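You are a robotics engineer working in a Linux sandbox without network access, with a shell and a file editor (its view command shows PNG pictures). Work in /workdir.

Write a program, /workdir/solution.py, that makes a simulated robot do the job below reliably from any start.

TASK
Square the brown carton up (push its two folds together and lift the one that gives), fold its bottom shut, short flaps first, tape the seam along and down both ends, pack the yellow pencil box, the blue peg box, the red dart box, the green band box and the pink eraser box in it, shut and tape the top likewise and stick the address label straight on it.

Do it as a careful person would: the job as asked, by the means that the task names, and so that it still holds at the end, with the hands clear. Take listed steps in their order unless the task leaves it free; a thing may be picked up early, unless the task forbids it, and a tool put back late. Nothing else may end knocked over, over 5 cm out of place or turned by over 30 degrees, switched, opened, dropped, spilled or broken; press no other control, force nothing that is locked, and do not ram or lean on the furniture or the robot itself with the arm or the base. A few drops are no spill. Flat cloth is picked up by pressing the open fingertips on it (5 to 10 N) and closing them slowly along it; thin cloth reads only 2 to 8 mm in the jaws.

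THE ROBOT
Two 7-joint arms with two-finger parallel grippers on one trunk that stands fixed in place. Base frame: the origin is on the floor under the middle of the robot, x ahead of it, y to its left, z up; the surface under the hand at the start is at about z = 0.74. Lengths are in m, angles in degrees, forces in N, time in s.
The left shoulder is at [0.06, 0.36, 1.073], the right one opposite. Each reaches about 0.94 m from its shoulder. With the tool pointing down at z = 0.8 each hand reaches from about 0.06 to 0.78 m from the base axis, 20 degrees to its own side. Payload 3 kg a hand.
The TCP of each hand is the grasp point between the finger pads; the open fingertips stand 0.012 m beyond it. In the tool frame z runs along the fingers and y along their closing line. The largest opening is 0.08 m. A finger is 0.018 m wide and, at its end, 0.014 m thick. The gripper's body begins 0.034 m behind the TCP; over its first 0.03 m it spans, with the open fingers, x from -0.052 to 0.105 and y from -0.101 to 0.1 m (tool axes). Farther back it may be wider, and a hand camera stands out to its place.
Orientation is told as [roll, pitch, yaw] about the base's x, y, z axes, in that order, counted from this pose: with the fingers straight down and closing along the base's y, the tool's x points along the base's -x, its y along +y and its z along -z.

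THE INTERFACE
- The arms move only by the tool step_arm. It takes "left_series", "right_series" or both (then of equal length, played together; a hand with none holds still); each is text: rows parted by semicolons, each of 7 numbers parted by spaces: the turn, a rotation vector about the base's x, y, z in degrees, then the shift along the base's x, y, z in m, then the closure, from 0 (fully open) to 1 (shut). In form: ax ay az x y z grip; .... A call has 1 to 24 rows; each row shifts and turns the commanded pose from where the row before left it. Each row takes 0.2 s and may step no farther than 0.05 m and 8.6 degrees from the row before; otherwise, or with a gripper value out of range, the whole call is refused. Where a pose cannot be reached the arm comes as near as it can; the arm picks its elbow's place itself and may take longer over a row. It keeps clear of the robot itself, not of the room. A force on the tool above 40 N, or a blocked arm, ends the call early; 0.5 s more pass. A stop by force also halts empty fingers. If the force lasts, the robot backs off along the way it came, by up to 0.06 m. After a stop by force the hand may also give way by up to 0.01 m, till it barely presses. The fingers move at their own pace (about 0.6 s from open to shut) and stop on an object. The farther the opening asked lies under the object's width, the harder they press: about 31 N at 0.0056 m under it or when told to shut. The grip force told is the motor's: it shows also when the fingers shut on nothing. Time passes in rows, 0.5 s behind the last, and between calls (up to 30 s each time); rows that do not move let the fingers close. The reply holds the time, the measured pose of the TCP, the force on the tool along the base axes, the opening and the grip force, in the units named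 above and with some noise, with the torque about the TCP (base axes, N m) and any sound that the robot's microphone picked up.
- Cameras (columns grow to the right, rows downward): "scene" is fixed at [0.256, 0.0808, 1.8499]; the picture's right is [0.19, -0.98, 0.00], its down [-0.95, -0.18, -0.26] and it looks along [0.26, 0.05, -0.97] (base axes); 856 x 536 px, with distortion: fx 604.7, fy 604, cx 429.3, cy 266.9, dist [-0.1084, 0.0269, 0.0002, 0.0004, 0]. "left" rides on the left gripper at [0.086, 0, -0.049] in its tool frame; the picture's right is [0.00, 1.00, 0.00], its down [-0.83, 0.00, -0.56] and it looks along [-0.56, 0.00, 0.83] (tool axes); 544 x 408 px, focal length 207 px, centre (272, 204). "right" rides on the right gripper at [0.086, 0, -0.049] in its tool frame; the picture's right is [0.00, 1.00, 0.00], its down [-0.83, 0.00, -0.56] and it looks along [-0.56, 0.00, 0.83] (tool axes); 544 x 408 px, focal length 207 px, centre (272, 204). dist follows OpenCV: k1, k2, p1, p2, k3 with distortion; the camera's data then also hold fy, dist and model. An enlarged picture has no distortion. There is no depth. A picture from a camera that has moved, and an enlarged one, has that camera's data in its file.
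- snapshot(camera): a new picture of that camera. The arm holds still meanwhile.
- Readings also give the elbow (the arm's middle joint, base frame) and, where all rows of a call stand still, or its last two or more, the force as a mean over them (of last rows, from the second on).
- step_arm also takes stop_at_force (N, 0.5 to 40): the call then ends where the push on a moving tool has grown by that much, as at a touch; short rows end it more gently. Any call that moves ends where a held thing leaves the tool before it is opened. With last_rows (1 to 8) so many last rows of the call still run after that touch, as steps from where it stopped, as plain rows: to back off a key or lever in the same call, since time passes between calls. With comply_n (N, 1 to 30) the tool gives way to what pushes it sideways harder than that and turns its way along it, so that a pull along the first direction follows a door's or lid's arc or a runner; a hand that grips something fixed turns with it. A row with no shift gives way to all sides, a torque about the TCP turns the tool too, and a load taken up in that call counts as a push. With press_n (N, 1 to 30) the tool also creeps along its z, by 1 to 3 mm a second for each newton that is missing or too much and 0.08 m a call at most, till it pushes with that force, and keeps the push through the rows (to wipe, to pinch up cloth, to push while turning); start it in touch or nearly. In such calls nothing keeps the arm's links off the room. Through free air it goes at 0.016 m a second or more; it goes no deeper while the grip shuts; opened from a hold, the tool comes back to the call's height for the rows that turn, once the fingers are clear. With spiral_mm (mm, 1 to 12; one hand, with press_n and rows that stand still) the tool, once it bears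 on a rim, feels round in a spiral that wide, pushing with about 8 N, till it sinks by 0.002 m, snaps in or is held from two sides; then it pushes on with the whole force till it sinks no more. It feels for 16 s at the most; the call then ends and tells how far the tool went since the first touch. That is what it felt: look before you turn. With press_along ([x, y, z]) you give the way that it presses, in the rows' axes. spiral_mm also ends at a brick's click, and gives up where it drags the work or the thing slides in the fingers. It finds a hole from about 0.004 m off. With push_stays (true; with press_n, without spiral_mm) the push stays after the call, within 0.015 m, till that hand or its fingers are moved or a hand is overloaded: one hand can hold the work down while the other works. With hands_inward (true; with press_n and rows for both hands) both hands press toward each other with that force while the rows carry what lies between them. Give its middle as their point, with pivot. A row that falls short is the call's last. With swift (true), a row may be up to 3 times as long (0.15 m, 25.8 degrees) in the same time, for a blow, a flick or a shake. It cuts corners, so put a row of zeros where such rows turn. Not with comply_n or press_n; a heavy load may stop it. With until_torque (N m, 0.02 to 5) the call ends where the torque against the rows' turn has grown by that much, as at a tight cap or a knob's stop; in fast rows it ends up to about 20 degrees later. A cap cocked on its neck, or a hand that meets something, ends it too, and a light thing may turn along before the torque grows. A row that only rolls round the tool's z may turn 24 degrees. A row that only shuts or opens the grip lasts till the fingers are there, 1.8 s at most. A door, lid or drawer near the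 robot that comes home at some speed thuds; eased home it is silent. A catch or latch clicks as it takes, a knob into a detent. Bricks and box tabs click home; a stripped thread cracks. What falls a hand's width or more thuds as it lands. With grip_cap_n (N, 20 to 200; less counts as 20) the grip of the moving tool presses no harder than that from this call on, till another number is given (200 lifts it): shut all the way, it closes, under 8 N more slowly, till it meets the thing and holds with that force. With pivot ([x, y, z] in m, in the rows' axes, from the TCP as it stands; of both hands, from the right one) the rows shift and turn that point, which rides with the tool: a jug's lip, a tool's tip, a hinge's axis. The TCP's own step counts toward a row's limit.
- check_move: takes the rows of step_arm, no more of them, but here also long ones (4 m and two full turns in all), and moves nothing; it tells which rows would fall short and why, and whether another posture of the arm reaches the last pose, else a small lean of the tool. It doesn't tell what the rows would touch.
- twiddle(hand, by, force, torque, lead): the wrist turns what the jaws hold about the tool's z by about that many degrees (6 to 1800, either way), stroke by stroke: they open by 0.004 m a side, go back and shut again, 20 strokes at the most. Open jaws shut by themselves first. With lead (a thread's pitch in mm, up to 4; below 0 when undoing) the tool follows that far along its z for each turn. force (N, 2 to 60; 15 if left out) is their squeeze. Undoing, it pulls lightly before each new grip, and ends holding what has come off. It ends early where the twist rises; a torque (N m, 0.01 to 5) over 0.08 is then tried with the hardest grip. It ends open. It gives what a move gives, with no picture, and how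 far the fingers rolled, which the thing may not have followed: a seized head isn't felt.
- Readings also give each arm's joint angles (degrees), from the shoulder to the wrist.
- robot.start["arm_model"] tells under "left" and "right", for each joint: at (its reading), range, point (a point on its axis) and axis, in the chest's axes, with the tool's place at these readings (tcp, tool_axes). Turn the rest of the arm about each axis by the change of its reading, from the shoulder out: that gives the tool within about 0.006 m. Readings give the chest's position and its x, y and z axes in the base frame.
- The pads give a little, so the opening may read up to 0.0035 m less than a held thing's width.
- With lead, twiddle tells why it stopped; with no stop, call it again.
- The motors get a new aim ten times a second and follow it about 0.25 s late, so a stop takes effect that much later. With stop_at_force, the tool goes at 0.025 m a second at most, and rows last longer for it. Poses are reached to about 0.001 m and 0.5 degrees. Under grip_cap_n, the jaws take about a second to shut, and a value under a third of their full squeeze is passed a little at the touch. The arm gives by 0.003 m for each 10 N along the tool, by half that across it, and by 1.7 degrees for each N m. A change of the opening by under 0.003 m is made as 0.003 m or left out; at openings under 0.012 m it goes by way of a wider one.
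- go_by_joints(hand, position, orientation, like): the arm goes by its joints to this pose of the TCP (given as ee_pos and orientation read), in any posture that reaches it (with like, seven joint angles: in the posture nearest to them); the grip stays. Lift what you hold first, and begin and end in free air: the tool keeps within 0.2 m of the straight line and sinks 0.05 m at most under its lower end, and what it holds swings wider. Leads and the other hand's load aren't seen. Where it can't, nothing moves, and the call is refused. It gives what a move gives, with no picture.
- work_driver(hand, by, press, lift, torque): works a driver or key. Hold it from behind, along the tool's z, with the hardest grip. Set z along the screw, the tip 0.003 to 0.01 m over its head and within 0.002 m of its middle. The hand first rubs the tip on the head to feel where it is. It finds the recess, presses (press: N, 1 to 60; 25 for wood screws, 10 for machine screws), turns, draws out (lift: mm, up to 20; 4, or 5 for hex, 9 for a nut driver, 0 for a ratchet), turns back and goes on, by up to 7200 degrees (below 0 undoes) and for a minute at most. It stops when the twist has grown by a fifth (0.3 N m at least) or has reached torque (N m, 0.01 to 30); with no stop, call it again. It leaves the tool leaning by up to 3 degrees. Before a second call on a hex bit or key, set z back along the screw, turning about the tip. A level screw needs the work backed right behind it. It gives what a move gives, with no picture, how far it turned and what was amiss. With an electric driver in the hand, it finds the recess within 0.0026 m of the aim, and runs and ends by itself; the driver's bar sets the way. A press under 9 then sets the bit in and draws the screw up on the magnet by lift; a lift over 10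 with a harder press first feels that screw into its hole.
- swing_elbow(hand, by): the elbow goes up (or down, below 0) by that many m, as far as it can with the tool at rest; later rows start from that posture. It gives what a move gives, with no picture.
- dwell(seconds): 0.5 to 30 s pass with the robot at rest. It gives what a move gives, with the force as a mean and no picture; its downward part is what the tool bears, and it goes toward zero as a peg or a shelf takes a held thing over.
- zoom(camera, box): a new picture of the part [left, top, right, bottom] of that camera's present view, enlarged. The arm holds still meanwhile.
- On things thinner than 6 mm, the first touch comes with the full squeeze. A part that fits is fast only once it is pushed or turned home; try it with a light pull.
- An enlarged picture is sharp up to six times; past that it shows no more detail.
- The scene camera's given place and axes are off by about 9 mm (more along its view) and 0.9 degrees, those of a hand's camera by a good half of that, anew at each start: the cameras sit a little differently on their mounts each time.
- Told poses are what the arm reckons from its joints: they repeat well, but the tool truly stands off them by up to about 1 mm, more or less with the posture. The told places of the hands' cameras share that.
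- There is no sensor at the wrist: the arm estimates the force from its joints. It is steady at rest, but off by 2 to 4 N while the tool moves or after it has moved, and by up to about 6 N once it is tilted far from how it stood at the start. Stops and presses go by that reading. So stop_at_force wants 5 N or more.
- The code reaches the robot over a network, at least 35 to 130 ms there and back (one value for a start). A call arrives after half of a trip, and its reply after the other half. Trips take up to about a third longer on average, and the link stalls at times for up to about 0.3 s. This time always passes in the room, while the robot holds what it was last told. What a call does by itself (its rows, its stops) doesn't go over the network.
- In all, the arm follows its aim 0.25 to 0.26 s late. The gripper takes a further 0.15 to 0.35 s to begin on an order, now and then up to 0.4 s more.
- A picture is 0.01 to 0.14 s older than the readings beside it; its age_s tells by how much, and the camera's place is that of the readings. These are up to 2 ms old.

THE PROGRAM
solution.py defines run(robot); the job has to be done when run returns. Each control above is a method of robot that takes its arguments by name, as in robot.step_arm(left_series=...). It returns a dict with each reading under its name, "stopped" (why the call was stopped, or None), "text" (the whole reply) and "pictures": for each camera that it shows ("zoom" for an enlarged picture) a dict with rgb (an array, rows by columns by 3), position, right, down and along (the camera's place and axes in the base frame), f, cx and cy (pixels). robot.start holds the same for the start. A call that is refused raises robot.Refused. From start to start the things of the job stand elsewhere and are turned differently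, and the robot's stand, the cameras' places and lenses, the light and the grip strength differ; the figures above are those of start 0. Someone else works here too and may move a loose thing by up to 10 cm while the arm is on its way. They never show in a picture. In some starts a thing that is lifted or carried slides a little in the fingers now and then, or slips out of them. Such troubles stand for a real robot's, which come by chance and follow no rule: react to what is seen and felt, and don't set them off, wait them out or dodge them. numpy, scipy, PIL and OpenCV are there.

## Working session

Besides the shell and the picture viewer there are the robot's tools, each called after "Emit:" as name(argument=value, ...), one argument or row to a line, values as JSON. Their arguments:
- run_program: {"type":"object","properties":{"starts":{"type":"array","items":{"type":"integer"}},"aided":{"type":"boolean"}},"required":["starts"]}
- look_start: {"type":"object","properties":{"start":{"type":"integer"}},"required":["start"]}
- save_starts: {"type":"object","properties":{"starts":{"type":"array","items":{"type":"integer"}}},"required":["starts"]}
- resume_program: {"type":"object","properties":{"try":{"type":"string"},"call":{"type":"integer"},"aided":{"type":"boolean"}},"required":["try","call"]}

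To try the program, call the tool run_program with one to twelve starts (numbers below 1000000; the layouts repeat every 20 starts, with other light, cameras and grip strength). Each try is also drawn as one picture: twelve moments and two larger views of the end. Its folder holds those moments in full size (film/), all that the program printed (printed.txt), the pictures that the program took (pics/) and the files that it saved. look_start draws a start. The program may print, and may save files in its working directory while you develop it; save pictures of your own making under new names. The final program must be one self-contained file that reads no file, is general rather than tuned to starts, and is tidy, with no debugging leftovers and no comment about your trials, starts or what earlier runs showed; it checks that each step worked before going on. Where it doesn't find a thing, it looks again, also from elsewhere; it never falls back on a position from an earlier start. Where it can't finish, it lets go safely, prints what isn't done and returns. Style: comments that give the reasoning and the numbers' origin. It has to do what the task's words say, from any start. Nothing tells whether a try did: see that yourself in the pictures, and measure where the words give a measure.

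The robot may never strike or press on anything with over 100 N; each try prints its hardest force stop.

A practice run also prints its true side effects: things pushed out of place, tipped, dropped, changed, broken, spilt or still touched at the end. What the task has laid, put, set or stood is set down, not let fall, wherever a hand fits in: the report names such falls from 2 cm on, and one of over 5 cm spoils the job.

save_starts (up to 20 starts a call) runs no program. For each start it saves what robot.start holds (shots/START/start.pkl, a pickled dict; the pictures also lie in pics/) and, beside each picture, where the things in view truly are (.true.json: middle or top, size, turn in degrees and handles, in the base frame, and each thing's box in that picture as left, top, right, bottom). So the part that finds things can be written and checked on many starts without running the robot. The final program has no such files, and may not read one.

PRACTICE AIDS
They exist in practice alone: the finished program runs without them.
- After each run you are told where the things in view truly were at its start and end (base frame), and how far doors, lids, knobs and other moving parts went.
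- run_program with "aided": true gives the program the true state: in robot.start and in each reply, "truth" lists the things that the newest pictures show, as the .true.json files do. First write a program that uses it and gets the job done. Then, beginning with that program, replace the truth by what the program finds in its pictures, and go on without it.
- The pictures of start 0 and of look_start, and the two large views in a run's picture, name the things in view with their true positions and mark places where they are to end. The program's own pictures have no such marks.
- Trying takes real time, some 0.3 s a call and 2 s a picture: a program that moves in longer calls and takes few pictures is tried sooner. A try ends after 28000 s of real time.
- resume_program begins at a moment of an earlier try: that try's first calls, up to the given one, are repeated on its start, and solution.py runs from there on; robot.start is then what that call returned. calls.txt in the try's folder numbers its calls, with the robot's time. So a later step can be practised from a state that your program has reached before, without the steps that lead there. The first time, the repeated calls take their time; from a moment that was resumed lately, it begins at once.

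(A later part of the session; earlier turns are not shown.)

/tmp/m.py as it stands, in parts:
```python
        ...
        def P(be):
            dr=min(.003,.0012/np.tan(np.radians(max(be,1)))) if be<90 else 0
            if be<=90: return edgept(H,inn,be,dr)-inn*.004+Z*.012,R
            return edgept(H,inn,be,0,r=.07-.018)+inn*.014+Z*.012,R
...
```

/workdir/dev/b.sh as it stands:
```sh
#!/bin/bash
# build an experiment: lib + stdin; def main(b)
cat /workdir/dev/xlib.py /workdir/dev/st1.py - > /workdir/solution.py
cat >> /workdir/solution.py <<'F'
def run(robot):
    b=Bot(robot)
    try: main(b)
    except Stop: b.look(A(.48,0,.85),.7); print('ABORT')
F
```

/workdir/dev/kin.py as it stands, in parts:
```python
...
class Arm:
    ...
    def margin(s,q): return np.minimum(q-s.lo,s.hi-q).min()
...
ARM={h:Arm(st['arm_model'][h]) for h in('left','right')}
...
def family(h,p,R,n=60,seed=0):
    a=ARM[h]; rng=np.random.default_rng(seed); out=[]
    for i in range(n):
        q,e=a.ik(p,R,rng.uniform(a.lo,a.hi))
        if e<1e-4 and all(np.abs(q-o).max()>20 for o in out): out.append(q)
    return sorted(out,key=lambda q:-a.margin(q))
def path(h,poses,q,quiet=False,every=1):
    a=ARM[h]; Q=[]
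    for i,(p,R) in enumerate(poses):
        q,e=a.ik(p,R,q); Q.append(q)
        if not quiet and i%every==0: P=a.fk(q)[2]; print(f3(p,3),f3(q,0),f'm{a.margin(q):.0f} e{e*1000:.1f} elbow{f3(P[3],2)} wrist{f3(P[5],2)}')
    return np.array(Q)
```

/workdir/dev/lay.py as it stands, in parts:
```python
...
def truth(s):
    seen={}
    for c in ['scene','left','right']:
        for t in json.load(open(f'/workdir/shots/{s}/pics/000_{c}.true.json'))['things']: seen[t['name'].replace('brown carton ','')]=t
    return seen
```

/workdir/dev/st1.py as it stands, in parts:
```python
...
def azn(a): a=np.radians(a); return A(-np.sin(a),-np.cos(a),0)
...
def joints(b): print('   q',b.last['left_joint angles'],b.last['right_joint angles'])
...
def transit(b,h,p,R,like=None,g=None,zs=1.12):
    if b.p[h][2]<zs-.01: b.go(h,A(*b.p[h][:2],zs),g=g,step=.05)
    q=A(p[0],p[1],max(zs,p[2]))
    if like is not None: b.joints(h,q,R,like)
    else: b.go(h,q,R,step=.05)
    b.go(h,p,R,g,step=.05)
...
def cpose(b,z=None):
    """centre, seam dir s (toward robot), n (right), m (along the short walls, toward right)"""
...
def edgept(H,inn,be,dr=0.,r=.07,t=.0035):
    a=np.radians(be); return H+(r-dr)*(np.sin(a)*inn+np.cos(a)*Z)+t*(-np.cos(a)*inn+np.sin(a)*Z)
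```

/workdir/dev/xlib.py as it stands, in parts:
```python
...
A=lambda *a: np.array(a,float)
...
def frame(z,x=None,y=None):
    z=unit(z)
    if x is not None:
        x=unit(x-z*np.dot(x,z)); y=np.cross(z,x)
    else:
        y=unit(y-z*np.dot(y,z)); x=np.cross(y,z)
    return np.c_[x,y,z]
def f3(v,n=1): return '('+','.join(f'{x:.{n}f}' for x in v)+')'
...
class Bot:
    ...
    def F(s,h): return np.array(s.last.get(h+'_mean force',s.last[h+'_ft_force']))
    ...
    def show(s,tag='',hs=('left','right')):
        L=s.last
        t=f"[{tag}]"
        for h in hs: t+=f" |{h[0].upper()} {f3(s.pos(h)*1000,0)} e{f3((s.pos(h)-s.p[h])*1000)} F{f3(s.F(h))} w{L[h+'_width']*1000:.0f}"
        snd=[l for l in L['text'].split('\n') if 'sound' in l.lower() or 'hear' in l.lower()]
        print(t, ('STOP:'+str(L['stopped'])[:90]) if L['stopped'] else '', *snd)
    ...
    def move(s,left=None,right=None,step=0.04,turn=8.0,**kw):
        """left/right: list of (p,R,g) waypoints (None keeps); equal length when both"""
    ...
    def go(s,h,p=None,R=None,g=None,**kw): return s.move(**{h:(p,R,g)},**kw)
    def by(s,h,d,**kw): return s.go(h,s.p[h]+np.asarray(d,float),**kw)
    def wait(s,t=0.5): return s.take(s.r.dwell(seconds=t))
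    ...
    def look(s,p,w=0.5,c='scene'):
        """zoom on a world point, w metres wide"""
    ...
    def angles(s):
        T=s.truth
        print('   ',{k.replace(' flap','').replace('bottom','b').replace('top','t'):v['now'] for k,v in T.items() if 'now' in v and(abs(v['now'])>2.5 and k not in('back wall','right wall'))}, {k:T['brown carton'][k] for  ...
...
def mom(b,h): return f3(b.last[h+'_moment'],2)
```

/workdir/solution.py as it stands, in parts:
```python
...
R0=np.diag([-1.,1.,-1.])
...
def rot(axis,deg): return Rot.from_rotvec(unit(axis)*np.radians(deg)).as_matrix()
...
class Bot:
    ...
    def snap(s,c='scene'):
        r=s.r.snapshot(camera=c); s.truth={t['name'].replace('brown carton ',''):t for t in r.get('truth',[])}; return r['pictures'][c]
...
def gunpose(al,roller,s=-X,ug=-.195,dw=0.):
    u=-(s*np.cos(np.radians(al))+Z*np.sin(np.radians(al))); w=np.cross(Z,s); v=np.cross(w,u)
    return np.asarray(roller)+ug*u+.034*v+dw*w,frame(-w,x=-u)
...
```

Emit:
resume_program(
  try="024_start8",
  call=37,
  aided=true,
)

```text
start 8: the program ran to its end; ended at 83 s after 36 calls; force stops 0; side effects: none; picture: runs/030_start8/film.png
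truly, at the start (base frame, m): brown carton middle [0.478, 0.02, 0.742], turned -90.0 degrees; yellow pencil box middle [0.41, 0.441, 0.754], turned 4.0 degrees; brown carton inside top [0.438, 0.02, 0.813], turned -90.0 degrees; blue peg box middle [0.413, 0.356, 0.76], turned 4.0 degrees; red dart box middle [0.422, 0.272, 0.755], turned 4.0 degrees; green band box middle [0.521, 0.415, 0.761], turned 4.0 degrees; pink eraser box middle [0.528, 0.315, 0.757], turned 4.0 degrees; address label middle [0.522, -0.485, 0.815], turned -90.0 degrees; brown carton back top flap middle [0.559, -0.12, 0.751], turned to 0.0 degrees (shut 90.0, open 0.0); brown carton front top flap middle [0.559, 0.02, 0.742], turned to 0.0 degrees (shut 90.0, open 0.0); brown carton left top flap middle [0.555, 0.05, 0.748], turned to 0.0 degrees (shut 90.0, open 0.0); brown carton back wall middle [0.478, -0.12, 0.751], turned to 178.0 degrees (shut 90.0, open 0.0); brown carton left wall middle [0.478, 0.05, 0.748], turned to 2.0 degrees (shut 90.0, open 0.0); carton leaflet middle [0.788, -0.055, 0.873], turned -90.0 degrees; brown carton back bottom flap middle [0.397, -0.12, 0.751], turned to 0.0 degrees (shut 90.0, open 0.0); brown carton front bottom flap middle [0.397, 0.02, 0.742], turned to 0.0 degrees (shut 90.0, open 0.0)
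truly, at the end (base frame, m): brown carton middle [0.538, 0.039, 0.856], turned 149.0 degrees; yellow pencil box middle [0.41, 0.441, 0.754], turned 4.0 degrees; brown carton inside top [0.501, -0.022, 0.896], turned 149.0 degrees; blue peg box middle [0.413, 0.356, 0.76], turned 4.0 degrees; red dart box middle [0.422, 0.272, 0.755], turned 4.0 degrees; green band box middle [0.521, 0.415, 0.761], turned 4.0 degrees; pink eraser box middle [0.528, 0.315, 0.757], turned 4.0 degrees; address label middle [0.522, -0.485, 0.815], turned -90.0 degrees; brown carton front bottom flap middle [0.538, 0.039, 0.938], turned to -0.6 degrees (shut 90.0, open 0.0); brown carton right bottom flap middle [0.435, 0.016, 0.919], turned to 54.5 degrees (shut 90.0, open 0.0); brown carton right wall middle [0.411, 0.032, 0.856], turned to 87.2 degrees (shut 90.0, open 0.0); brown carton back bottom flap middle [0.458, -0.081, 0.938], turned to -0.5 degrees (shut 90.0, open 0.0); brown carton left bottom flap middle [0.561, -0.057, 0.919], turned to 54.9 degrees (shut 90.0, open 0.0); grey stock tray middle [0.463, 0.36, 0.746], turned 4.0 degrees; red tape gun middle [0.504, -0.324, 0.769], turned 0.0 degrees; brown carton back wall middle [0.459, -0.081, 0.856], turned to 92.8 degrees (shut 90.0, open 0.0)
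truly, parts that move: brown carton back top flap turns from 90 (shut) to 0 (open) degrees: 0 at the start, 0 to 0 on the way, 0 at the end; brown carton front top flap turns from 90 (shut) to 0 (open) degrees: 0 at the start, 0 to 2.5 on the way, 0.9 at the end; brown carton left top flap turns from 90 (shut) to 0 (open) degrees: 0 at the start, 0 to 0 on the way, 0 at the end; brown carton back wall turns from 90 (shut) to 0 (open) degrees: 178 at the start, 92.7 to 178 on the way, 92.8 at the end; brown carton left wall turns from 90 (shut) to 0 (open) degrees: 2 at the start, 2 to 87.2 on the way, 87.2 at the end; brown carton back bottom flap turns from 90 (shut) to 0 (open) degrees: 0 at the start, -0.6 to 0 on the way, -0.5 at the end; brown carton front bottom flap turns from 90 (shut) to 0 (open) degrees: 0 at the start, -5.1 to 0 on the way, -0.6 at the end; brown carton left bottom flap turns from 90 (shut) to 0 (open) degrees: 0 at the start, 0 to 109.3 on the way, 54.9 at the end
    {'left wall': 80.8} {'centre': [0.54, 0.03, 0.856], 'yaw': 150.0, 'tilt': 90}
    {'brown carton': [0.54, 0.03, 0.856], 'left wall': [0.583, -0.077, 0.856], 'back wall': [0.45, -0.081, 0.856]}
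[ 0.4949 -0.0258  0.8975] [-0.866  0.5    0.   ] [-0.5   -0.866  0.   ] [-0.632  -0.7749  0.    ]
[on] |L (598,-69,981) e(0.8,-0.3,4.8) F(-0.1,-0.3,8.3) w0 
[15] |L (585,-59,980) e(1.4,-0.8,4.5) F(3.1,-1.3,7.0) w0 
    {'left b': 12.9, 'left wall': 80.8} {'centre': [0.54, 0.03, 0.856], 'yaw': 150.0, 'tilt': 90}
[45] |L (559,-38,964) e(0.9,-0.3,3.4) F(2.9,-2.7,6.0) w0 
    {'left b': 42.4, 'front b': -5.1, 'left wall': 80.8} {'centre': [0.54, 0.03, 0.856], 'yaw': 150.0, 'tilt': 90}
[90] |L (540,-22,914) e(0.4,0.0,1.3) F(0.2,-2.2,4.0) w0 
    {'left b': 88.6, 'left wall': 87.2} {'centre': [0.54, 0.04, 0.856], 'yaw': 149.0, 'tilt': 90}
[115] |L (542,-24,894) e(-0.0,0.4,3.4) F(-1.5,-0.1,7.5) w0 
    {'left b': 109.3, 'left wall': 87.2} {'centre': [0.54, 0.039, 0.857], 'yaw': 149.0, 'tilt': 90}
    {'left b': 55.0, 'left wall': 87.0} {'centre': [0.538, 0.04, 0.856], 'yaw': 149.0, 'tilt': 90}
[on] |L (416,48,981) e(1.1,-0.5,4.2) F(2.6,-0.5,10.5) w0 
[15] |L (429,39,978) e(0.2,0.2,3.0) F(-0.7,0.5,7.5) w0 
    {'right b': 13.9, 'left b': 54.9, 'left wall': 87.0} {'centre': [0.538, 0.039, 0.856], 'yaw': 149.0, 'tilt': 90}
[45] |L (456,21,962) e(0.5,0.5,1.3) F(0.1,-0.7,5.2) w0 
    {'right b': 44.1, 'left b': 54.9, 'left wall': 87.0} {'centre': [0.538, 0.039, 0.856], 'yaw': 149.0, 'tilt': 90}
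[90] |L (476,8,913) e(0.6,0.6,-0.2) F(-0.1,0.9,2.2) w0 
    {'right b': 89.7, 'left b': 54.9, 'left wall': 87.2} {'centre': [0.538, 0.039, 0.856], 'yaw': 149.0, 'tilt': 90}
[115] |L (474,9,895) e(1.7,-0.3,4.6) F(1.1,-1.6,10.6) w0 
    {'right b': 108.3, 'left b': 65.5} {'centre': [0.538, 0.039, 0.856], 'yaw': 149.0, 'tilt': 90}
    {'right b': 54.5, 'left b': 54.9, 'left wall': 87.2} {'centre': [0.538, 0.039, 0.856], 'yaw': 149.0, 'tilt': 90}
    {'right b': 54.5, 'left b': 54.9} {'centre': [0.538, 0.039, 0.856], 'yaw': 149.0, 'tilt': 90}
    {'brown carton': [0.538, 0.039, 0.856], 'right wall': [0.411, 0.032, 0.856], 'back wall': [0.459, -0.081, 0.856]}
```

```bash
cd /workdir
tail -3 runs/030*/calls.txt; cat >> dev/st1.py <<'E'
def outR(side,n,tau):
    """hand on the side*n side, leaning out by tau, camera outward"""
    t=np.radians(tau); return frame(-side*n*np.sin(t)-Z*np.cos(t),x=side*n)
def longP(H,inn,be,R,tau):
    dr=min(.003,.0012/np.tan(np.radians(max(be,1)))) if be<90 else 0
    if be<=90-tau: return edgept(H,inn,be,dr)-R@A(0,0,.012),R
    return edgept(H,inn,be,dr,r=.07-.009)-R@A(.009,0,.012),R
E
dev/b.sh <<'E'
def main(b):
    c=A(.495,-.0255,.8975); b.look(c,.4); c,s,n,m=cpose(b,.8975); print(c,s,n,m)
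    R=outR(-1,n,5); p=c-n*.033+Z*(.0035+.012)
    transit(b,'left',p+Z*.06,R,g=.12); b.go('left',p+Z*.03,step=.01); b.show('30',['left']); b.go('left',p-Z*.002,step=.01); b.show('held',['left']); b.look(c,.4); b.angles()
    tau=30; R=outR(1,n,tau); H=c+m*.07+Z*.0035; h='right'; P=lambda a:longP(H,-n,a,R,tau)
    transit(b,h,P(0)[0]+Z*.015,R,g=1,like=[0,20,0,120,20,60,-150]); joints(b)
    b.go(h,P(0)[0],step=.005); b.show('on'); cur=0
    for phi in(15,35,60,90):
        b.move(**{h:[P(a) for a in np.linspace(cur,phi,4)[1:]]},step=.012); cur=phi
        b.show(phi); b.look(c,.4); b.angles()
        if phi==35: b.by('left',Z*.1); b.by('left',-n*.12+Z*.05); b.look(c,.4); b.angles()
    b.wait(10); b.show('10s'); b.by(h,Z*.1+n*.02); b.by(h,n*.15+Z*.05); b.look(c,.4); b.angles(); c,s,n,m=cpose(b,.8975)
    tau=0; R=outR(-1,n,tau); H=c-m*.07+Z*.0035; h='left'; P=lambda a:longP(H,n,a,R,tau)
    b.go(h,P(0)[0]+Z*.015,R,g=1); b.go(h,P(0)[0],step=.005); b.show('on',[h]); cur=0
    for phi in(35,90):
        b.move(**{h:[P(a) for a in np.linspace(cur,phi,5)[1:]]},step=.012); cur=phi
        b.show(phi,[h]); b.look(c,.4); b.angles()
    b.by(h,Z*.1); b.go(h,A(.45,.25,1.1)); b.look(c,.4); b.angles(); b.wait(10); b.look(c,.4); b.angles()
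E
python3 - <<'E'
import sys; sys.path.insert(0,'/workdir/dev')
from kin import *
exec(open('/workdir/dev/st1.py').read())
for az in(30,0,45):
    n=azn(az); c=A(.497,-.021,.97)
    for tau in (30,):
        for q in family('right',c+n*.07,outR(1,n,tau))[:4]: print(az,tau,f3(q,0),ARM['right'].margin(q))
E
```

```text
71 80.0 s zoom
72 82.8 s step_arm
73 82.8 s zoom
30 30 (133,45,-100,147,90,52,-88) 27.483190937671537
30 30 (-68,67,93,147,-86,44,24) 27.415206895692904
30 30 (-50,-57,80,147,96,64,-88) 27.335820378299616
30 30 (-35,-20,72,147,76,30,-85) 26.685107376175438
0 30 (-69,-60,82,135,91,87,-117) 38.50345455013044
0 30 (-65,60,90,139,-54,41,-31) 35.37562468861162
0 30 (16,-1,11,139,48,37,-101) 34.67307997483715
0 30 (53,-1,-25,139,47,37,-100) 34.582637701936704
45 30 (-41,-47,81,148,92,43,-70) 25.516337063034626
45 30 (-67,49,96,149,-87,34,48) 25.481829824019286
45 30 (138,57,-99,149,96,52,-69) 25.35165073308221
45 30 (-44,-68,81,149,100,62,-68) 25.028988590488524
```

```bash
cd /workdir; sed -i 's/like=\[0,20,0,120,20,60,-150\]/like=[15,0,10,145,60,25,-80]/' solution.py
```

```text
(no output)
```

Emit:
resume_program(
  try="030_start8",
  call=73,
  aided=true,
)

```text
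start 8: the program ran to its end; ended at 142 s after 37 calls; force stops 0; side effects: none; picture: runs/031_start8/film.png
truly, at the start (base frame, m): brown carton middle [0.478, 0.02, 0.742], turned -90.0 degrees; yellow pencil box middle [0.41, 0.441, 0.754], turned 4.0 degrees; brown carton inside top [0.438, 0.02, 0.813], turned -90.0 degrees; blue peg box middle [0.413, 0.356, 0.76], turned 4.0 degrees; red dart box middle [0.422, 0.272, 0.755], turned 4.0 degrees; green band box middle [0.521, 0.415, 0.761], turned 4.0 degrees; pink eraser box middle [0.528, 0.315, 0.757], turned 4.0 degrees; address label middle [0.522, -0.485, 0.815], turned -90.0 degrees; brown carton back top flap middle [0.559, -0.12, 0.751], turned to 0.0 degrees (shut 90.0, open 0.0); brown carton front top flap middle [0.559, 0.02, 0.742], turned to 0.0 degrees (shut 90.0, open 0.0); brown carton left top flap middle [0.555, 0.05, 0.748], turned to 0.0 degrees (shut 90.0, open 0.0); brown carton back wall middle [0.478, -0.12, 0.751], turned to 178.0 degrees (shut 90.0, open 0.0); brown carton left wall middle [0.478, 0.05, 0.748], turned to 2.0 degrees (shut 90.0, open 0.0); carton leaflet middle [0.788, -0.055, 0.873], turned -90.0 degrees; brown carton back bottom flap middle [0.397, -0.12, 0.751], turned to 0.0 degrees (shut 90.0, open 0.0); brown carton front bottom flap middle [0.397, 0.02, 0.742], turned to 0.0 degrees (shut 90.0, open 0.0)
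truly, at the end (base frame, m): brown carton middle [0.537, 0.029, 0.856], turned 148.0 degrees; yellow pencil box middle [0.41, 0.441, 0.754], turned 4.0 degrees; brown carton inside top [0.499, -0.032, 0.896], turned 148.0 degrees; blue peg box middle [0.413, 0.356, 0.76], turned 4.0 degrees; red dart box middle [0.422, 0.272, 0.755], turned 4.0 degrees; green band box middle [0.521, 0.415, 0.761], turned 4.0 degrees; pink eraser box middle [0.528, 0.315, 0.757], turned 4.0 degrees; address label middle [0.522, -0.485, 0.815], turned -90.0 degrees; brown carton back bottom flap middle [0.475, -0.071, 0.926], turned to 47.4 degrees (shut 90.0, open 0.0); brown carton back wall middle [0.461, -0.093, 0.856], turned to 90.2 degrees (shut 90.0, open 0.0); brown carton right bottom flap middle [0.443, 0.003, 0.9], turned to 86.6 degrees (shut 90.0, open 0.0); brown carton left bottom flap middle [0.555, -0.067, 0.901], turned to 86.3 degrees (shut 90.0, open 0.0); brown carton front bottom flap middle [0.524, 0.008, 0.928], turned to 43.3 degrees (shut 90.0, open 0.0); brown carton right wall middle [0.412, 0.021, 0.856], turned to 89.8 degrees (shut 90.0, open 0.0); brown carton left wall middle [0.586, -0.086, 0.856], turned to 89.8 degrees (shut 90.0, open 0.0); brown carton back top flap middle [0.462, -0.093, 0.775], turned to 1.0 degrees (shut 90.0, open 0.0)
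truly, parts that move: brown carton back top flap turns from 90 (shut) to 0 (open) degrees: 0 at the start, -0.1 to 1 on the way, 1 at the end; brown carton front top flap turns from 90 (shut) to 0 (open) degrees: 0 at the start, -1 to 2.5 on the way, 1 at the end; brown carton left top flap turns from 90 (shut) to 0 (open) degrees: 0 at the start, 0 to 0 on the way, 0 at the end; brown carton back wall turns from 90 (shut) to 0 (open) degrees: 178 at the start, 90.2 to 178 on the way, 90.2 at the end; brown carton left wall turns from 90 (shut) to 0 (open) degrees: 2 at the start, 2 to 89.8 on the way, 89.8 at the end; brown carton back bottom flap turns from 90 (shut) to 0 (open) degrees: 0 at the start, -0.9 to 89 on the way, 47.4 at the end; brown carton front bottom flap turns from 90 (shut) to 0 (open) degrees: 0 at the start, -5.1 to 88.5 on the way, 43.3 at the end; brown carton left bottom flap turns from 90 (shut) to 0 (open) degrees: 0 at the start, 0 to 109.3 on the way, 86.3 at the end
d] |L (515,8,912) e(-0.3,0.3,1.1) F(0.8,0.2,4.8) w71 
    {'right b': 91.0, 'left b': 90.9, 'left wall': 87.2} {'centre': [0.542, 0.036, 0.856], 'yaw': 149.0, 'tilt': 90}
   q [33.5, 16.8, 3.4, 121.8, 6.0, 41.1, -88.9] [15.8, -12.4, 21.8, 151.7, 53.0, 18.4, -68.7]
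[on] |L (515,8,912) e(-0.2,0.2,1.3) F(2.1,-1.3,3.2) w71 |R (454,-86,984) e(0.1,0.8,5.6) F(-1.8,2.8,13.4) w0 
[15] |L (515,8,912) e(0.0,0.6,1.3) F(2.3,-0.3,3.4) w71 |R (463,-72,983) e(-0.4,0.0,5.6) F(-3.8,-0.8,12.1) w0 
    {'back b': 13.0, 'right b': 90.8, 'left b': 90.7, 'left wall': 87.2} {'centre': [0.543, 0.036, 0.856], 'yaw': 149.0, 'tilt': 90}
[35] |L (515,8,912) e(-0.5,0.3,1.2) F(1.8,-0.1,3.4) w71 |R (475,-52,972) e(0.5,0.4,2.9) F(-0.8,3.0,8.1) w0 
    {'back b': 34.6, 'right b': 90.9, 'left b': 90.8, 'left wall': 87.2} {'centre': [0.543, 0.036, 0.856], 'yaw': 149.0, 'tilt': 90}
    {'back b': 34.7, 'right b': 88.3, 'left b': 81.1, 'left wall': 87.2} {'centre': [0.543, 0.036, 0.856], 'yaw': 149.0, 'tilt': 90}
[60] |L (577,111,1060) e(-0.1,0.4,-0.5) F(0.9,-0.9,-0.8) w71 |R (486,-34,950) e(0.2,-0.2,1.4) F(0.1,1.1,5.2) w0 
    {'back b': 58.9, 'right b': 88.8, 'left b': 85.9, 'left wall': 87.2} {'centre': [0.543, 0.038, 0.856], 'yaw': 149.0, 'tilt': 90}
[90] |L (577,111,1060) e(0.1,0.6,-0.5) F(0.6,-1.3,-0.5) w71 |R (492,-25,920) e(0.0,-0.1,1.1) F(0.4,2.2,3.3) w0 
    {'back b': 88.7, 'right b': 89.6, 'left b': 89.5, 'left wall': 87.2} {'centre': [0.543, 0.038, 0.856], 'yaw': 149.0, 'tilt': 90}
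[10s] |L (577,111,1060) e(0.2,0.6,-0.5) F(0.7,-1.4,-0.5) w71 |R (492,-25,920) e(0.0,-0.2,0.7) F(0.8,2.6,2.9) w0 
    {'back b': 49.5, 'left b': 84.5, 'right b': 88.6, 'left wall': 87.3} {'centre': [0.545, 0.041, 0.856], 'yaw': 149.0, 'tilt': 90}
[on] |L (546,42,985) e(0.4,-0.5,5.2) F(-1.4,1.7,10.8) w0 
[35] |L (525,8,976) e(-0.1,-0.4,5.3) F(-2.8,2.2,10.2) w0 
    {'front b': 30.6, 'back b': 47.4, 'left b': 85.7, 'right b': 87.3, 'left wall': 89.0} {'centre': [0.543, 0.038, 0.856], 'yaw': 149.0, 'tilt': 90}
[90] |L (508,-20,918) e(0.5,0.0,1.6) F(1.5,0.9,5.5) w0 
    {'front b': 88.5, 'back b': 47.4, 'left b': 89.6, 'right b': 89.6, 'left wall': 89.6} {'centre': [0.545, 0.041, 0.856], 'yaw': 149.0, 'tilt': 90}
    {'back b': 47.4, 'right b': 86.6, 'left b': 86.3, 'front b': 43.3, 'left wall': 89.8} {'centre': [0.537, 0.029, 0.856], 'yaw': 148.0, 'tilt': 90}
    {'back b': 47.4, 'right b': 86.6, 'left b': 86.3, 'front b': 43.3, 'left wall': 89.8} {'centre': [0.537, 0.029, 0.856], 'yaw': 148.0, 'tilt': 90}
```

```bash
cd /workdir
sed -n '/^def main/,/^def run/p' runs/016*/solution.py; tail -2 runs/031*/calls.txt; python3 - <<'E'
import sys; sys.path.insert(0,'/workdir/dev')
from kin import *
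exec(open('/workdir/dev/st1.py').read())
def tapepath(c,s,top,a0=120,a1=90,a2=30,a3=60):
    P=[]
    def add(al,ds,z): P.append(gunpose(al,A(c[0],c[1],z)+s*ds,s,dw=-.002))
    add(a0,-.1155,top-.05); add(a0,-.1155,top); add(a1+15,-.1035,top+.012); add(a1,-.05,top+.012); add(a1,.04,top+.012); add(60,.08,top+.012); add(a2,.1035,top+.012); add(a2,.1155,top); add(a2,.1155,top-.05); add(a3,.1155,top-.05)
    return P
for az,top in((32,.9045),(32,.838)):
    n=azn(az); s=np.cross(n,Z); P=tapepath(A(.499,-.032),s,top)
    for q in family('right',*P[4])[:5]:
        Q1=path('right',P[4::-1],q,quiet=True); Q2=path('right',P[4:],q,quiet=True); Q=np.r_[Q1[::-1],Q2]
        print(top,f3(Q[0],0),f3(q,0),f3(Q[-2],0),[int(ARM['right'].margin(x)) for x in Q])
E
```

```text
109 141.7 s dwell
110 141.8 s zoom
0.9045 (56,36,-55,122,137,86,74) (78,-18,-46,145,144,43,14) (-6,-98,98,147,160,29,58) [27, 31, 35, 33, 20, 20, 4, 0, 0, 0, 0]
0.9045 (28,24,-24,120,126,74,65) (42,-13,-11,147,144,49,23) (-6,-98,98,147,160,29,58) [37, 40, 40, 32, 20, 20, 3, 0, 0, 0, 0]
0.9045 (4,23,2,119,121,67,61) (16,-13,15,147,144,52,28) (-9,-87,94,148,162,33,44) [43, 44, 41, 31, 19, 19, 1, 1, 1, 1, 0]
0.9045 (-31,29,41,118,113,55,55) (-19,-20,49,149,146,59,37) (-8,-87,93,147,158,31,48) [51, 51, 43, 30, 17, 17, 6, 6, 6, 6, 6]
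0.9045 (122,-65,-101,115,91,20,47) (105,-37,-71,142,147,31,-7) (-9,-85,92,148,157,32,45) [34, 38, 44, 34, 17, 17, 6, 6, 6, 6, 2]
0.838 (137,-48,-126,115,105,44,45) (108,-19,-78,147,144,50,5) (148,-89,-114,152,153,65,-136) [26, 29, 33, 32, 19, 19, 3, 1, 3, 10, 3]
0.838 (-135,-39,138,120,137,88,67) (-111,6,140,149,146,58,16) (-33,91,65,152,152,64,-138) [26, 28, 31, 28, 18, 18, 3, 1, 3, 8, 2]
0.838 (30,34,-27,119,131,81,62) (48,-5,-18,149,146,59,17) (148,-90,-115,152,153,64,-138) [33, 35, 35, 28, 17, 17, 2, 1, 3, 8, 3]
0.838 (8,31,-3,118,124,72,57) (22,-4,8,149,147,60,19) (150,-85,-114,152,154,67,-133) [40, 41, 38, 28, 17, 17, 0, 0, 1, 9, 3]
0.838 (-59,86,82,115,74,9,46) (-62,69,91,140,154,24,-47) (-32,89,66,152,153,65,-136) [12, 16, 3, 20, 9, 9, 5, 1, 2, 10, 3]
```

```bash
cd /workdir; grep -n "def main" -A22 runs/016*/solution.py | head -40; ls runs/016*; cat >> dev/st1.py <<'E'
def gunR(al,roller,s,ug=-.185,dw=-.002,pit=0):
    p,R=gunpose(al,roller,s,ug,dw); return p,R@rot(Y,pit)
E
dev/b.sh <<'E'
def main(b):
    c=A(.495,-.0255,.8975); b.look(c,.4); c,s,n,m=cpose(b,.9045); print(c,s,n,m)
    t=np.radians(12); R=frame(-s*np.sin(t)-Z*np.cos(t),x=s); p=c+s*.08-R@A(.009,0,.012)
    b.go('left',p+Z*.1,R,g=.62); b.go('left',p+Z*.055); b.go('left',p+Z*.045,step=.005); b.show('touch',['left'])
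    b.move(left=[(p+Z*z,R,g) for z,g in((.04,.7),(.035,.8),(.028,.9),(.02,1),(.01,1),(0,1),(-.005,1))],step=.004); b.show('down',['left']); b.look(c,.4); b.angles(); joints(b)
    h='right'; G=A(.457,-.342,.767)
    transit(b,h,G+Z*.08,R0,g=.3,like=[10,0,0,140,0,45,10]); b.go(h,G,step=.02); b.go(h,g=1); b.wait(); b.show('grip',[h]); b.by(h,Z*.25); joints(b)
    b.joints(h,*gunR(100,c-s*.15+Z*.05,s),like=[4,23,2,119,121,67,61]); joints(b); b.snap()
E
```

```text
calls.txt
film
film.png
pics
printed.txt
solution.py
```

Emit:
resume_program(
  try="031_start8",
  call=110,
  aided=true,
)

```text
start 8: the program ran to its end; ended at 166 s after 16 calls; force stops 0; side effects: kit carton back bottom is still touched; kit carton front bottom is still touched; kit gun is still touched; picture: runs/032_start8/film.png
truly, at the start (base frame, m): brown carton middle [0.478, 0.02, 0.742], turned -90.0 degrees; yellow pencil box middle [0.41, 0.441, 0.754], turned 4.0 degrees; brown carton inside top [0.438, 0.02, 0.813], turned -90.0 degrees; blue peg box middle [0.413, 0.356, 0.76], turned 4.0 degrees; red dart box middle [0.422, 0.272, 0.755], turned 4.0 degrees; green band box middle [0.521, 0.415, 0.761], turned 4.0 degrees; pink eraser box middle [0.528, 0.315, 0.757], turned 4.0 degrees; address label middle [0.522, -0.485, 0.815], turned -90.0 degrees; brown carton back top flap middle [0.559, -0.12, 0.751], turned to 0.0 degrees (shut 90.0, open 0.0); brown carton front top flap middle [0.559, 0.02, 0.742], turned to 0.0 degrees (shut 90.0, open 0.0); brown carton left top flap middle [0.555, 0.05, 0.748], turned to 0.0 degrees (shut 90.0, open 0.0); brown carton back wall middle [0.478, -0.12, 0.751], turned to 178.0 degrees (shut 90.0, open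 0.0); brown carton left wall middle [0.478, 0.05, 0.748], turned to 2.0 degrees (shut 90.0, open 0.0); carton leaflet middle [0.788, -0.055, 0.873], turned -90.0 degrees; brown carton back bottom flap middle [0.397, -0.12, 0.751], turned to 0.0 degrees (shut 90.0, open 0.0); brown carton front bottom flap middle [0.397, 0.02, 0.742], turned to 0.0 degrees (shut 90.0, open 0.0)
truly, at the end (base frame, m): brown carton middle [0.536, 0.029, 0.856], turned 148.0 degrees; yellow pencil box middle [0.41, 0.441, 0.754], turned 4.0 degrees; brown carton inside top [0.499, -0.032, 0.896], turned 148.0 degrees; blue peg box middle [0.413, 0.356, 0.76], turned 4.0 degrees; red dart box middle [0.422, 0.272, 0.755], turned 4.0 degrees; green band box middle [0.521, 0.415, 0.761], turned 4.0 degrees; pink eraser box middle [0.528, 0.315, 0.757], turned 4.0 degrees; address label middle [0.522, -0.485, 0.815], turned -90.0 degrees; brown carton right bottom flap middle [0.443, 0.003, 0.898], turned to 90.0 degrees (shut 90.0, open 0.0); brown carton right wall middle [0.412, 0.021, 0.856], turned to 90.1 degrees (shut 90.0, open 0.0); red tape gun middle [0.689, -0.151, 1.081], turned 144.0 degrees; brown carton front bottom flap middle [0.518, -0.001, 0.902], turned to 90.3 degrees (shut 90.0, open 0.0); brown carton back bottom flap middle [0.48, -0.063, 0.902], turned to 90.3 degrees (shut 90.0, open 0.0); brown carton back wall middle [0.461, -0.093, 0.856], turned to 89.9 degrees (shut 90.0, open 0.0); brown carton left bottom flap middle [0.555, -0.067, 0.898], turned to 90.0 degrees (shut 90.0, open 0.0); brown carton right top flap middle [0.413, 0.021, 0.779], turned to 0.9 degrees (shut 90.0, open 0.0)
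truly, parts that move: brown carton back top flap turns from 90 (shut) to 0 (open) degrees: 0 at the start, -0.1 to 1 on the way, 1 at the end; brown carton front top flap turns from 90 (shut) to 0 (open) degrees: 0 at the start, -1 to 1.4 on the way, -0.7 at the end; brown carton left top flap turns from 90 (shut) to 0 (open) degrees: 0 at the start, 0 to 0 on the way, 0 at the end; brown carton back wall turns from 90 (shut) to 0 (open) degrees: 178 at the start, 89.9 to 178 on the way, 89.9 at the end; brown carton left wall turns from 90 (shut) to 0 (open) degrees: 2 at the start, 2 to 89.9 on the way, 89.9 at the end; brown carton back bottom flap turns from 90 (shut) to 0 (open) degrees: 0 at the start, -0.9 to 90.3 on the way, 90.3 at the end; brown carton front bottom flap turns from 90 (shut) to 0 (open) degrees: 0 at the start, -1 to 90.3 on the way, 90.3 at the end; brown carton right bottom flap turns from 90 (shut) to 0 (open) degrees: 54.5 at the start, 54.5 to 91.1 on the way, 90 at the end
[ 0.4988 -0.0317  0.9045] [-0.848   0.5299  0.    ] [-0.5299 -0.848   0.    ] [-0.5329 -0.8462  0.    ]
[touch] |L (436,7,965) e(0.2,-0.7,1.9) F(1.1,-1.1,4.7) w30 
[down] |L (437,7,917) e(1.1,-0.3,4.3) F(2.7,-0.5,11.5) w0 
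    {'right b': 90.0, 'front b': 90.3, 'back b': 90.3, 'left b': 90.0} {'centre': [0.537, 0.029, 0.856], 'yaw': 148.0, 'tilt': 90}
   q [13.7, 6.1, 28.5, 141.7, -13.4, 21.6, 21.6] [54.4, -45.0, -33.2, 164.1, -12.5, 30.7, -25.3]
[grip] |R (457,-342,767) e(0.0,-0.2,-0.4) F(-0.8,2.0,1.5) w22 
   q [13.7, 6.1, 28.5, 141.7, -13.4, 21.6, 21.5] [3.4, -22.0, -0.7, 150.1, -0.6, 52.4, 2.7]
   q [13.7, 6.1, 28.5, 141.7, -13.4, 21.6, 21.5] [-6.4, 7.4, 15.6, 122.5, 117.8, 58.9, 51.5]
```

```bash
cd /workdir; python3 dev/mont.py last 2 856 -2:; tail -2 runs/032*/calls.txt
```

```text
/workdir/runs/032_start8 2 (1712, 537)
125 166.3 s go_by_joints
126 166.3 s snapshot
```

View /workdir/pics/m.png

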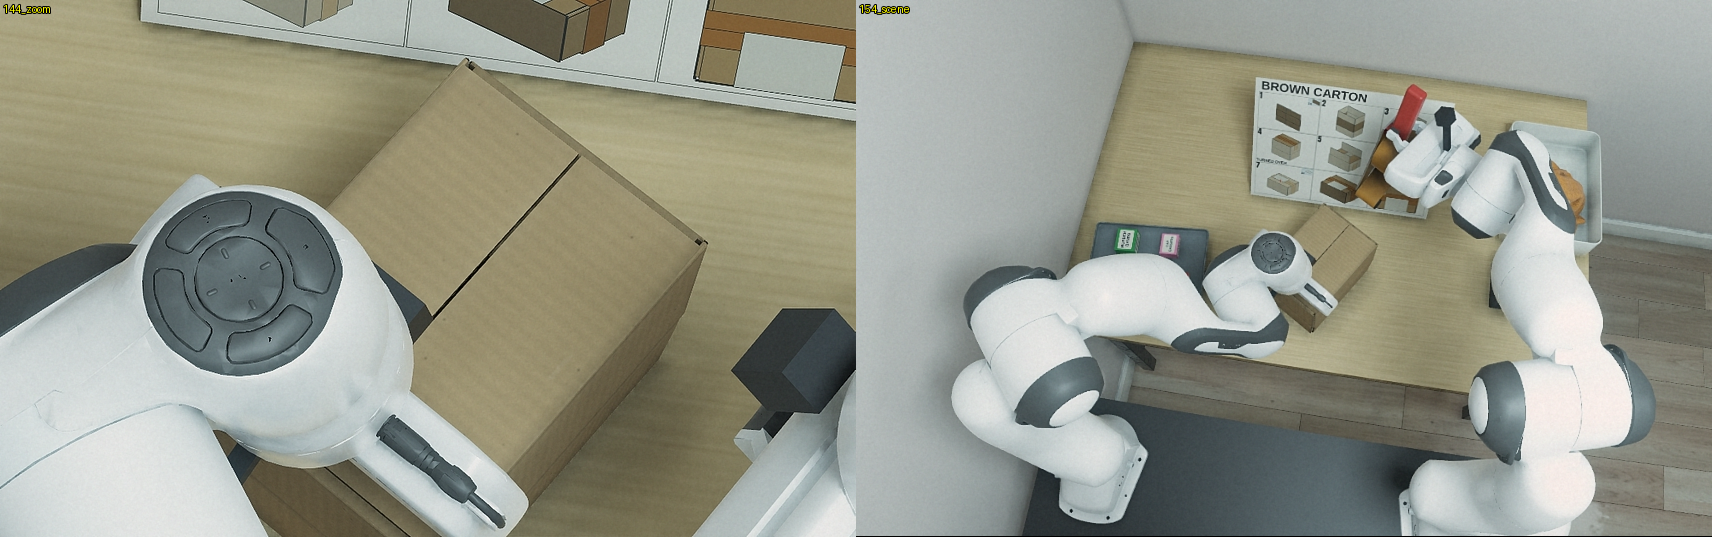

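```bash
cd /workdir; cat >> dev/st1.py <<'E'
def tapeinfo(b): print('    ',[(k,v) for k,v in b.truth.items() if 'tape' in k and 'gun' not in k or 'strip' in k], b.last['text'][-200:].split('\n')[-1] if 0 else '')
E
dev/b.sh <<'E'
def main(b):
    c=A(.4988,-.0317,.9045); s=A(-.848,.5299,0); n=np.cross(Z,s); h='right'
    def to(al,ds,dz,look=False,**k):
        b.go(h,*gunR(al,c+s*ds+Z*dz,s),step=.01,turn=5,**k); b.show((al,ds,dz),[h]); print('      M',mom(b,h),'L',f3(b.F('left')))
        if look: b.look(c-s*.06,.3); tapeinfo(b)
    to(120,-.135,0); to(120,-.135,-.05); to(120,-.120,-.05); to(120,-.116,-.05); to(120,-.112,-.05); to(120,-.108,-.05,1); to(120,-.108,-.025); to(120,-.108,0,1)
    to(110,-.108,.007); to(100,-.1035,.012); to(90,-.08,.012,1); to(85,-.03,.012,1); b.look(c-s*.08,.3,'right')
E
```

```text
(no output)
```

Emit:
resume_program(
  try="032_start8",
  call=126,
  aided=true,
)

```text
start 8: the program ran to its end; ended at 183 s after 17 calls; force stops 0; side effects: kit carton back bottom is still touched; kit carton front bottom is still touched; kit gun is still touched; picture: runs/033_start8/film.png
truly, at the start (base frame, m): brown carton middle [0.478, 0.02, 0.742], turned -90.0 degrees; yellow pencil box middle [0.41, 0.441, 0.754], turned 4.0 degrees; brown carton inside top [0.438, 0.02, 0.813], turned -90.0 degrees; blue peg box middle [0.413, 0.356, 0.76], turned 4.0 degrees; red dart box middle [0.422, 0.272, 0.755], turned 4.0 degrees; green band box middle [0.521, 0.415, 0.761], turned 4.0 degrees; pink eraser box middle [0.528, 0.315, 0.757], turned 4.0 degrees; address label middle [0.522, -0.485, 0.815], turned -90.0 degrees; brown carton back top flap middle [0.559, -0.12, 0.751], turned to 0.0 degrees (shut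 90.0, open 0.0); brown carton front top flap middle [0.559, 0.02, 0.742], turned to 0.0 degrees (shut 90.0, open 0.0); brown carton left top flap middle [0.555, 0.05, 0.748], turned to 0.0 degrees (shut 90.0, open 0.0); brown carton back wall middle [0.478, -0.12, 0.751], turned to 178.0 degrees (shut 90.0, open 0.0); brown carton left wall middle [0.478, 0.05, 0.748], turned to 2.0 degrees (shut 90.0, open 0.0); carton leaflet middle [0.788, -0.055, 0.873], turned -90.0 degrees; brown carton back bottom flap middle [0.397, -0.12, 0.751], turned to 0.0 degrees (shut 90.0, open 0.0); brown carton front bottom flap middle [0.397, 0.02, 0.742], turned to 0.0 degrees (shut 90.0, open 0.0)
truly, at the end (base frame, m): brown carton middle [0.536, 0.029, 0.856], turned 148.0 degrees; yellow pencil box middle [0.41, 0.441, 0.754], turned 4.0 degrees; brown carton inside top [0.498, -0.032, 0.896], turned 148.0 degrees; blue peg box middle [0.413, 0.356, 0.76], turned 4.0 degrees; red dart box middle [0.422, 0.272, 0.755], turned 4.0 degrees; green band box middle [0.521, 0.415, 0.761], turned 4.0 degrees; pink eraser box middle [0.528, 0.315, 0.757], turned 4.0 degrees; address label middle [0.522, -0.485, 0.815], turned -90.0 degrees; brown carton right bottom flap middle [0.442, 0.003, 0.898], turned to 90.0 degrees (shut 90.0, open 0.0); brown carton right wall middle [0.412, 0.021, 0.856], turned to 90.1 degrees (shut 90.0, open 0.0); red tape gun middle [0.557, -0.069, 1.06], turned -32.0 degrees; brown carton front bottom flap middle [0.517, -0.002, 0.902], turned to 90.3 degrees (shut 90.0, open 0.0); brown carton back bottom flap middle [0.479, -0.063, 0.902], turned to 90.3 degrees (shut 90.0, open 0.0); brown carton back wall middle [0.461, -0.093, 0.856], turned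 to 89.9 degrees (shut 90.0, open 0.0); brown carton left bottom flap middle [0.555, -0.067, 0.898], turned to 90.0 degrees (shut 90.0, open 0.0); brown carton right top flap middle [0.413, 0.021, 0.779], turned to 0.9 degrees (shut 90.0, open 0.0)
truly, parts that move: brown carton back top flap turns from 90 (shut) to 0 (open) degrees: 0 at the start, 0 to 1 on the way, 0.9 at the end; brown carton front top flap turns from 90 (shut) to 0 (open) degrees: 0 at the start, -0.7 to 1 on the way, -0.7 at the end; brown carton left top flap turns from 90 (shut) to 0 (open) degrees: 0 at the start, 0 to 0 on the way, 0 at the end; brown carton back wall turns from 90 (shut) to 0 (open) degrees: 178 at the start, 89.9 to 178 on the way, 89.9 at the end; brown carton left wall turns from 90 (shut) to 0 (open) degrees: 2 at the start, 2 to 2 on the way, 2 at the end; brown carton back bottom flap turns from 90 (shut) to 0 (open) degrees: 0 at the start, 0 to 90.3 on the way, 90.3 at the end; brown carton front bottom flap turns from 90 (shut) to 0 (open) degrees: 0 at the start, 0 to 90.3 on the way, 90.3 at the end; brown carton right bottom flap turns from 90 (shut) to 0 (open) degrees: 86.6 at the start, 86.6 to 90 on the way, 90 at the end
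[(120, -0.135, 0)] |R (718,-166,1048) e(-0.0,0.2,0.2) F(1.7,0.2,-4.4) w22 
      M (0.50,-0.05,0.33) L (0.9,-0.1,12.6)
[(120, -0.135, -0.05)] |R (717,-166,998) e(-0.4,0.1,-0.2) F(2.3,-0.4,-5.0) w22 
      M (0.59,-0.15,0.54) L (1.4,-0.6,11.7)
[(120, -0.12, -0.05)] |R (704,-158,998) e(-0.5,0.2,-0.1) F(1.5,0.6,-5.0) w22 
      M (0.66,-0.24,0.22) L (2.1,-0.7,11.1)
[(120, -0.116, -0.05)] |R (702,-156,998) e(0.3,-0.4,0.4) F(2.7,-0.3,-5.2) w22 
      M (0.58,-0.45,0.26) L (1.5,-0.9,11.4)
[(120, -0.112, -0.05)] |R (699,-156,998) e(1.0,-1.6,0.6) F(7.1,-2.0,-5.8) w22 
      M (0.37,-0.84,0.43) L (1.1,0.4,11.6)
[(120, -0.108, -0.05)] |R (696,-154,999) e(1.5,-2.0,0.9) F(5.7,-2.2,-5.5) w22 
      M (0.26,-0.98,0.24) L (0.4,0.6,12.4)
     [] 
[(120, -0.108, -0.025)] |R (697,-153,1023) e(1.7,-1.4,-0.0) F(4.3,-0.2,-3.8) w22  heard: rip
      M (0.10,-0.70,0.03) L (0.4,0.6,11.5)
[(120, -0.108, 0)] |R (695,-153,1048) e(0.4,-1.1,0.5) F(4.8,-1.8,-5.7) w22  heard: rip
      M (0.22,-0.80,0.22) L (-0.4,0.4,12.7)
     [] 
[(110, -0.108, 0.007)] |R (673,-139,1074) e(0.4,-0.9,0.6) F(3.0,0.5,-2.7) w22  heard: rip
      M (0.41,-0.40,0.01) L (1.6,-0.8,10.1)
[(100, -0.1035, 0.012)] |R (643,-120,1093) e(0.1,-0.2,0.4) F(3.1,2.0,-2.5) w22 
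      M (0.62,-0.33,0.10) L (1.8,-1.0,10.3)
[(90, -0.08, 0.012)] |R (597,-91,1104) e(0.3,-0.2,2.1) F(2.7,3.1,0.7) w22  heard: rip
      M (1.13,-0.12,0.20) L (2.3,-1.3,9.8)
     [] 
[(85, -0.03, 0.012)] |R (541,-56,1106) e(0.5,-0.7,2.2) F(1.9,1.1,4.4) w22  heard: rip
      M (0.70,-0.12,0.22) L (2.3,-0.9,10.2)
     []
```

```bash
cd /workdir; python3 dev/mont.py last 2 800 -4:; tail -2 runs/033*/calls.txt
```

```text
/workdir/runs/033_start8 4 (1600, 1200)
142 183.0 s zoom
143 183.1 s zoom
```

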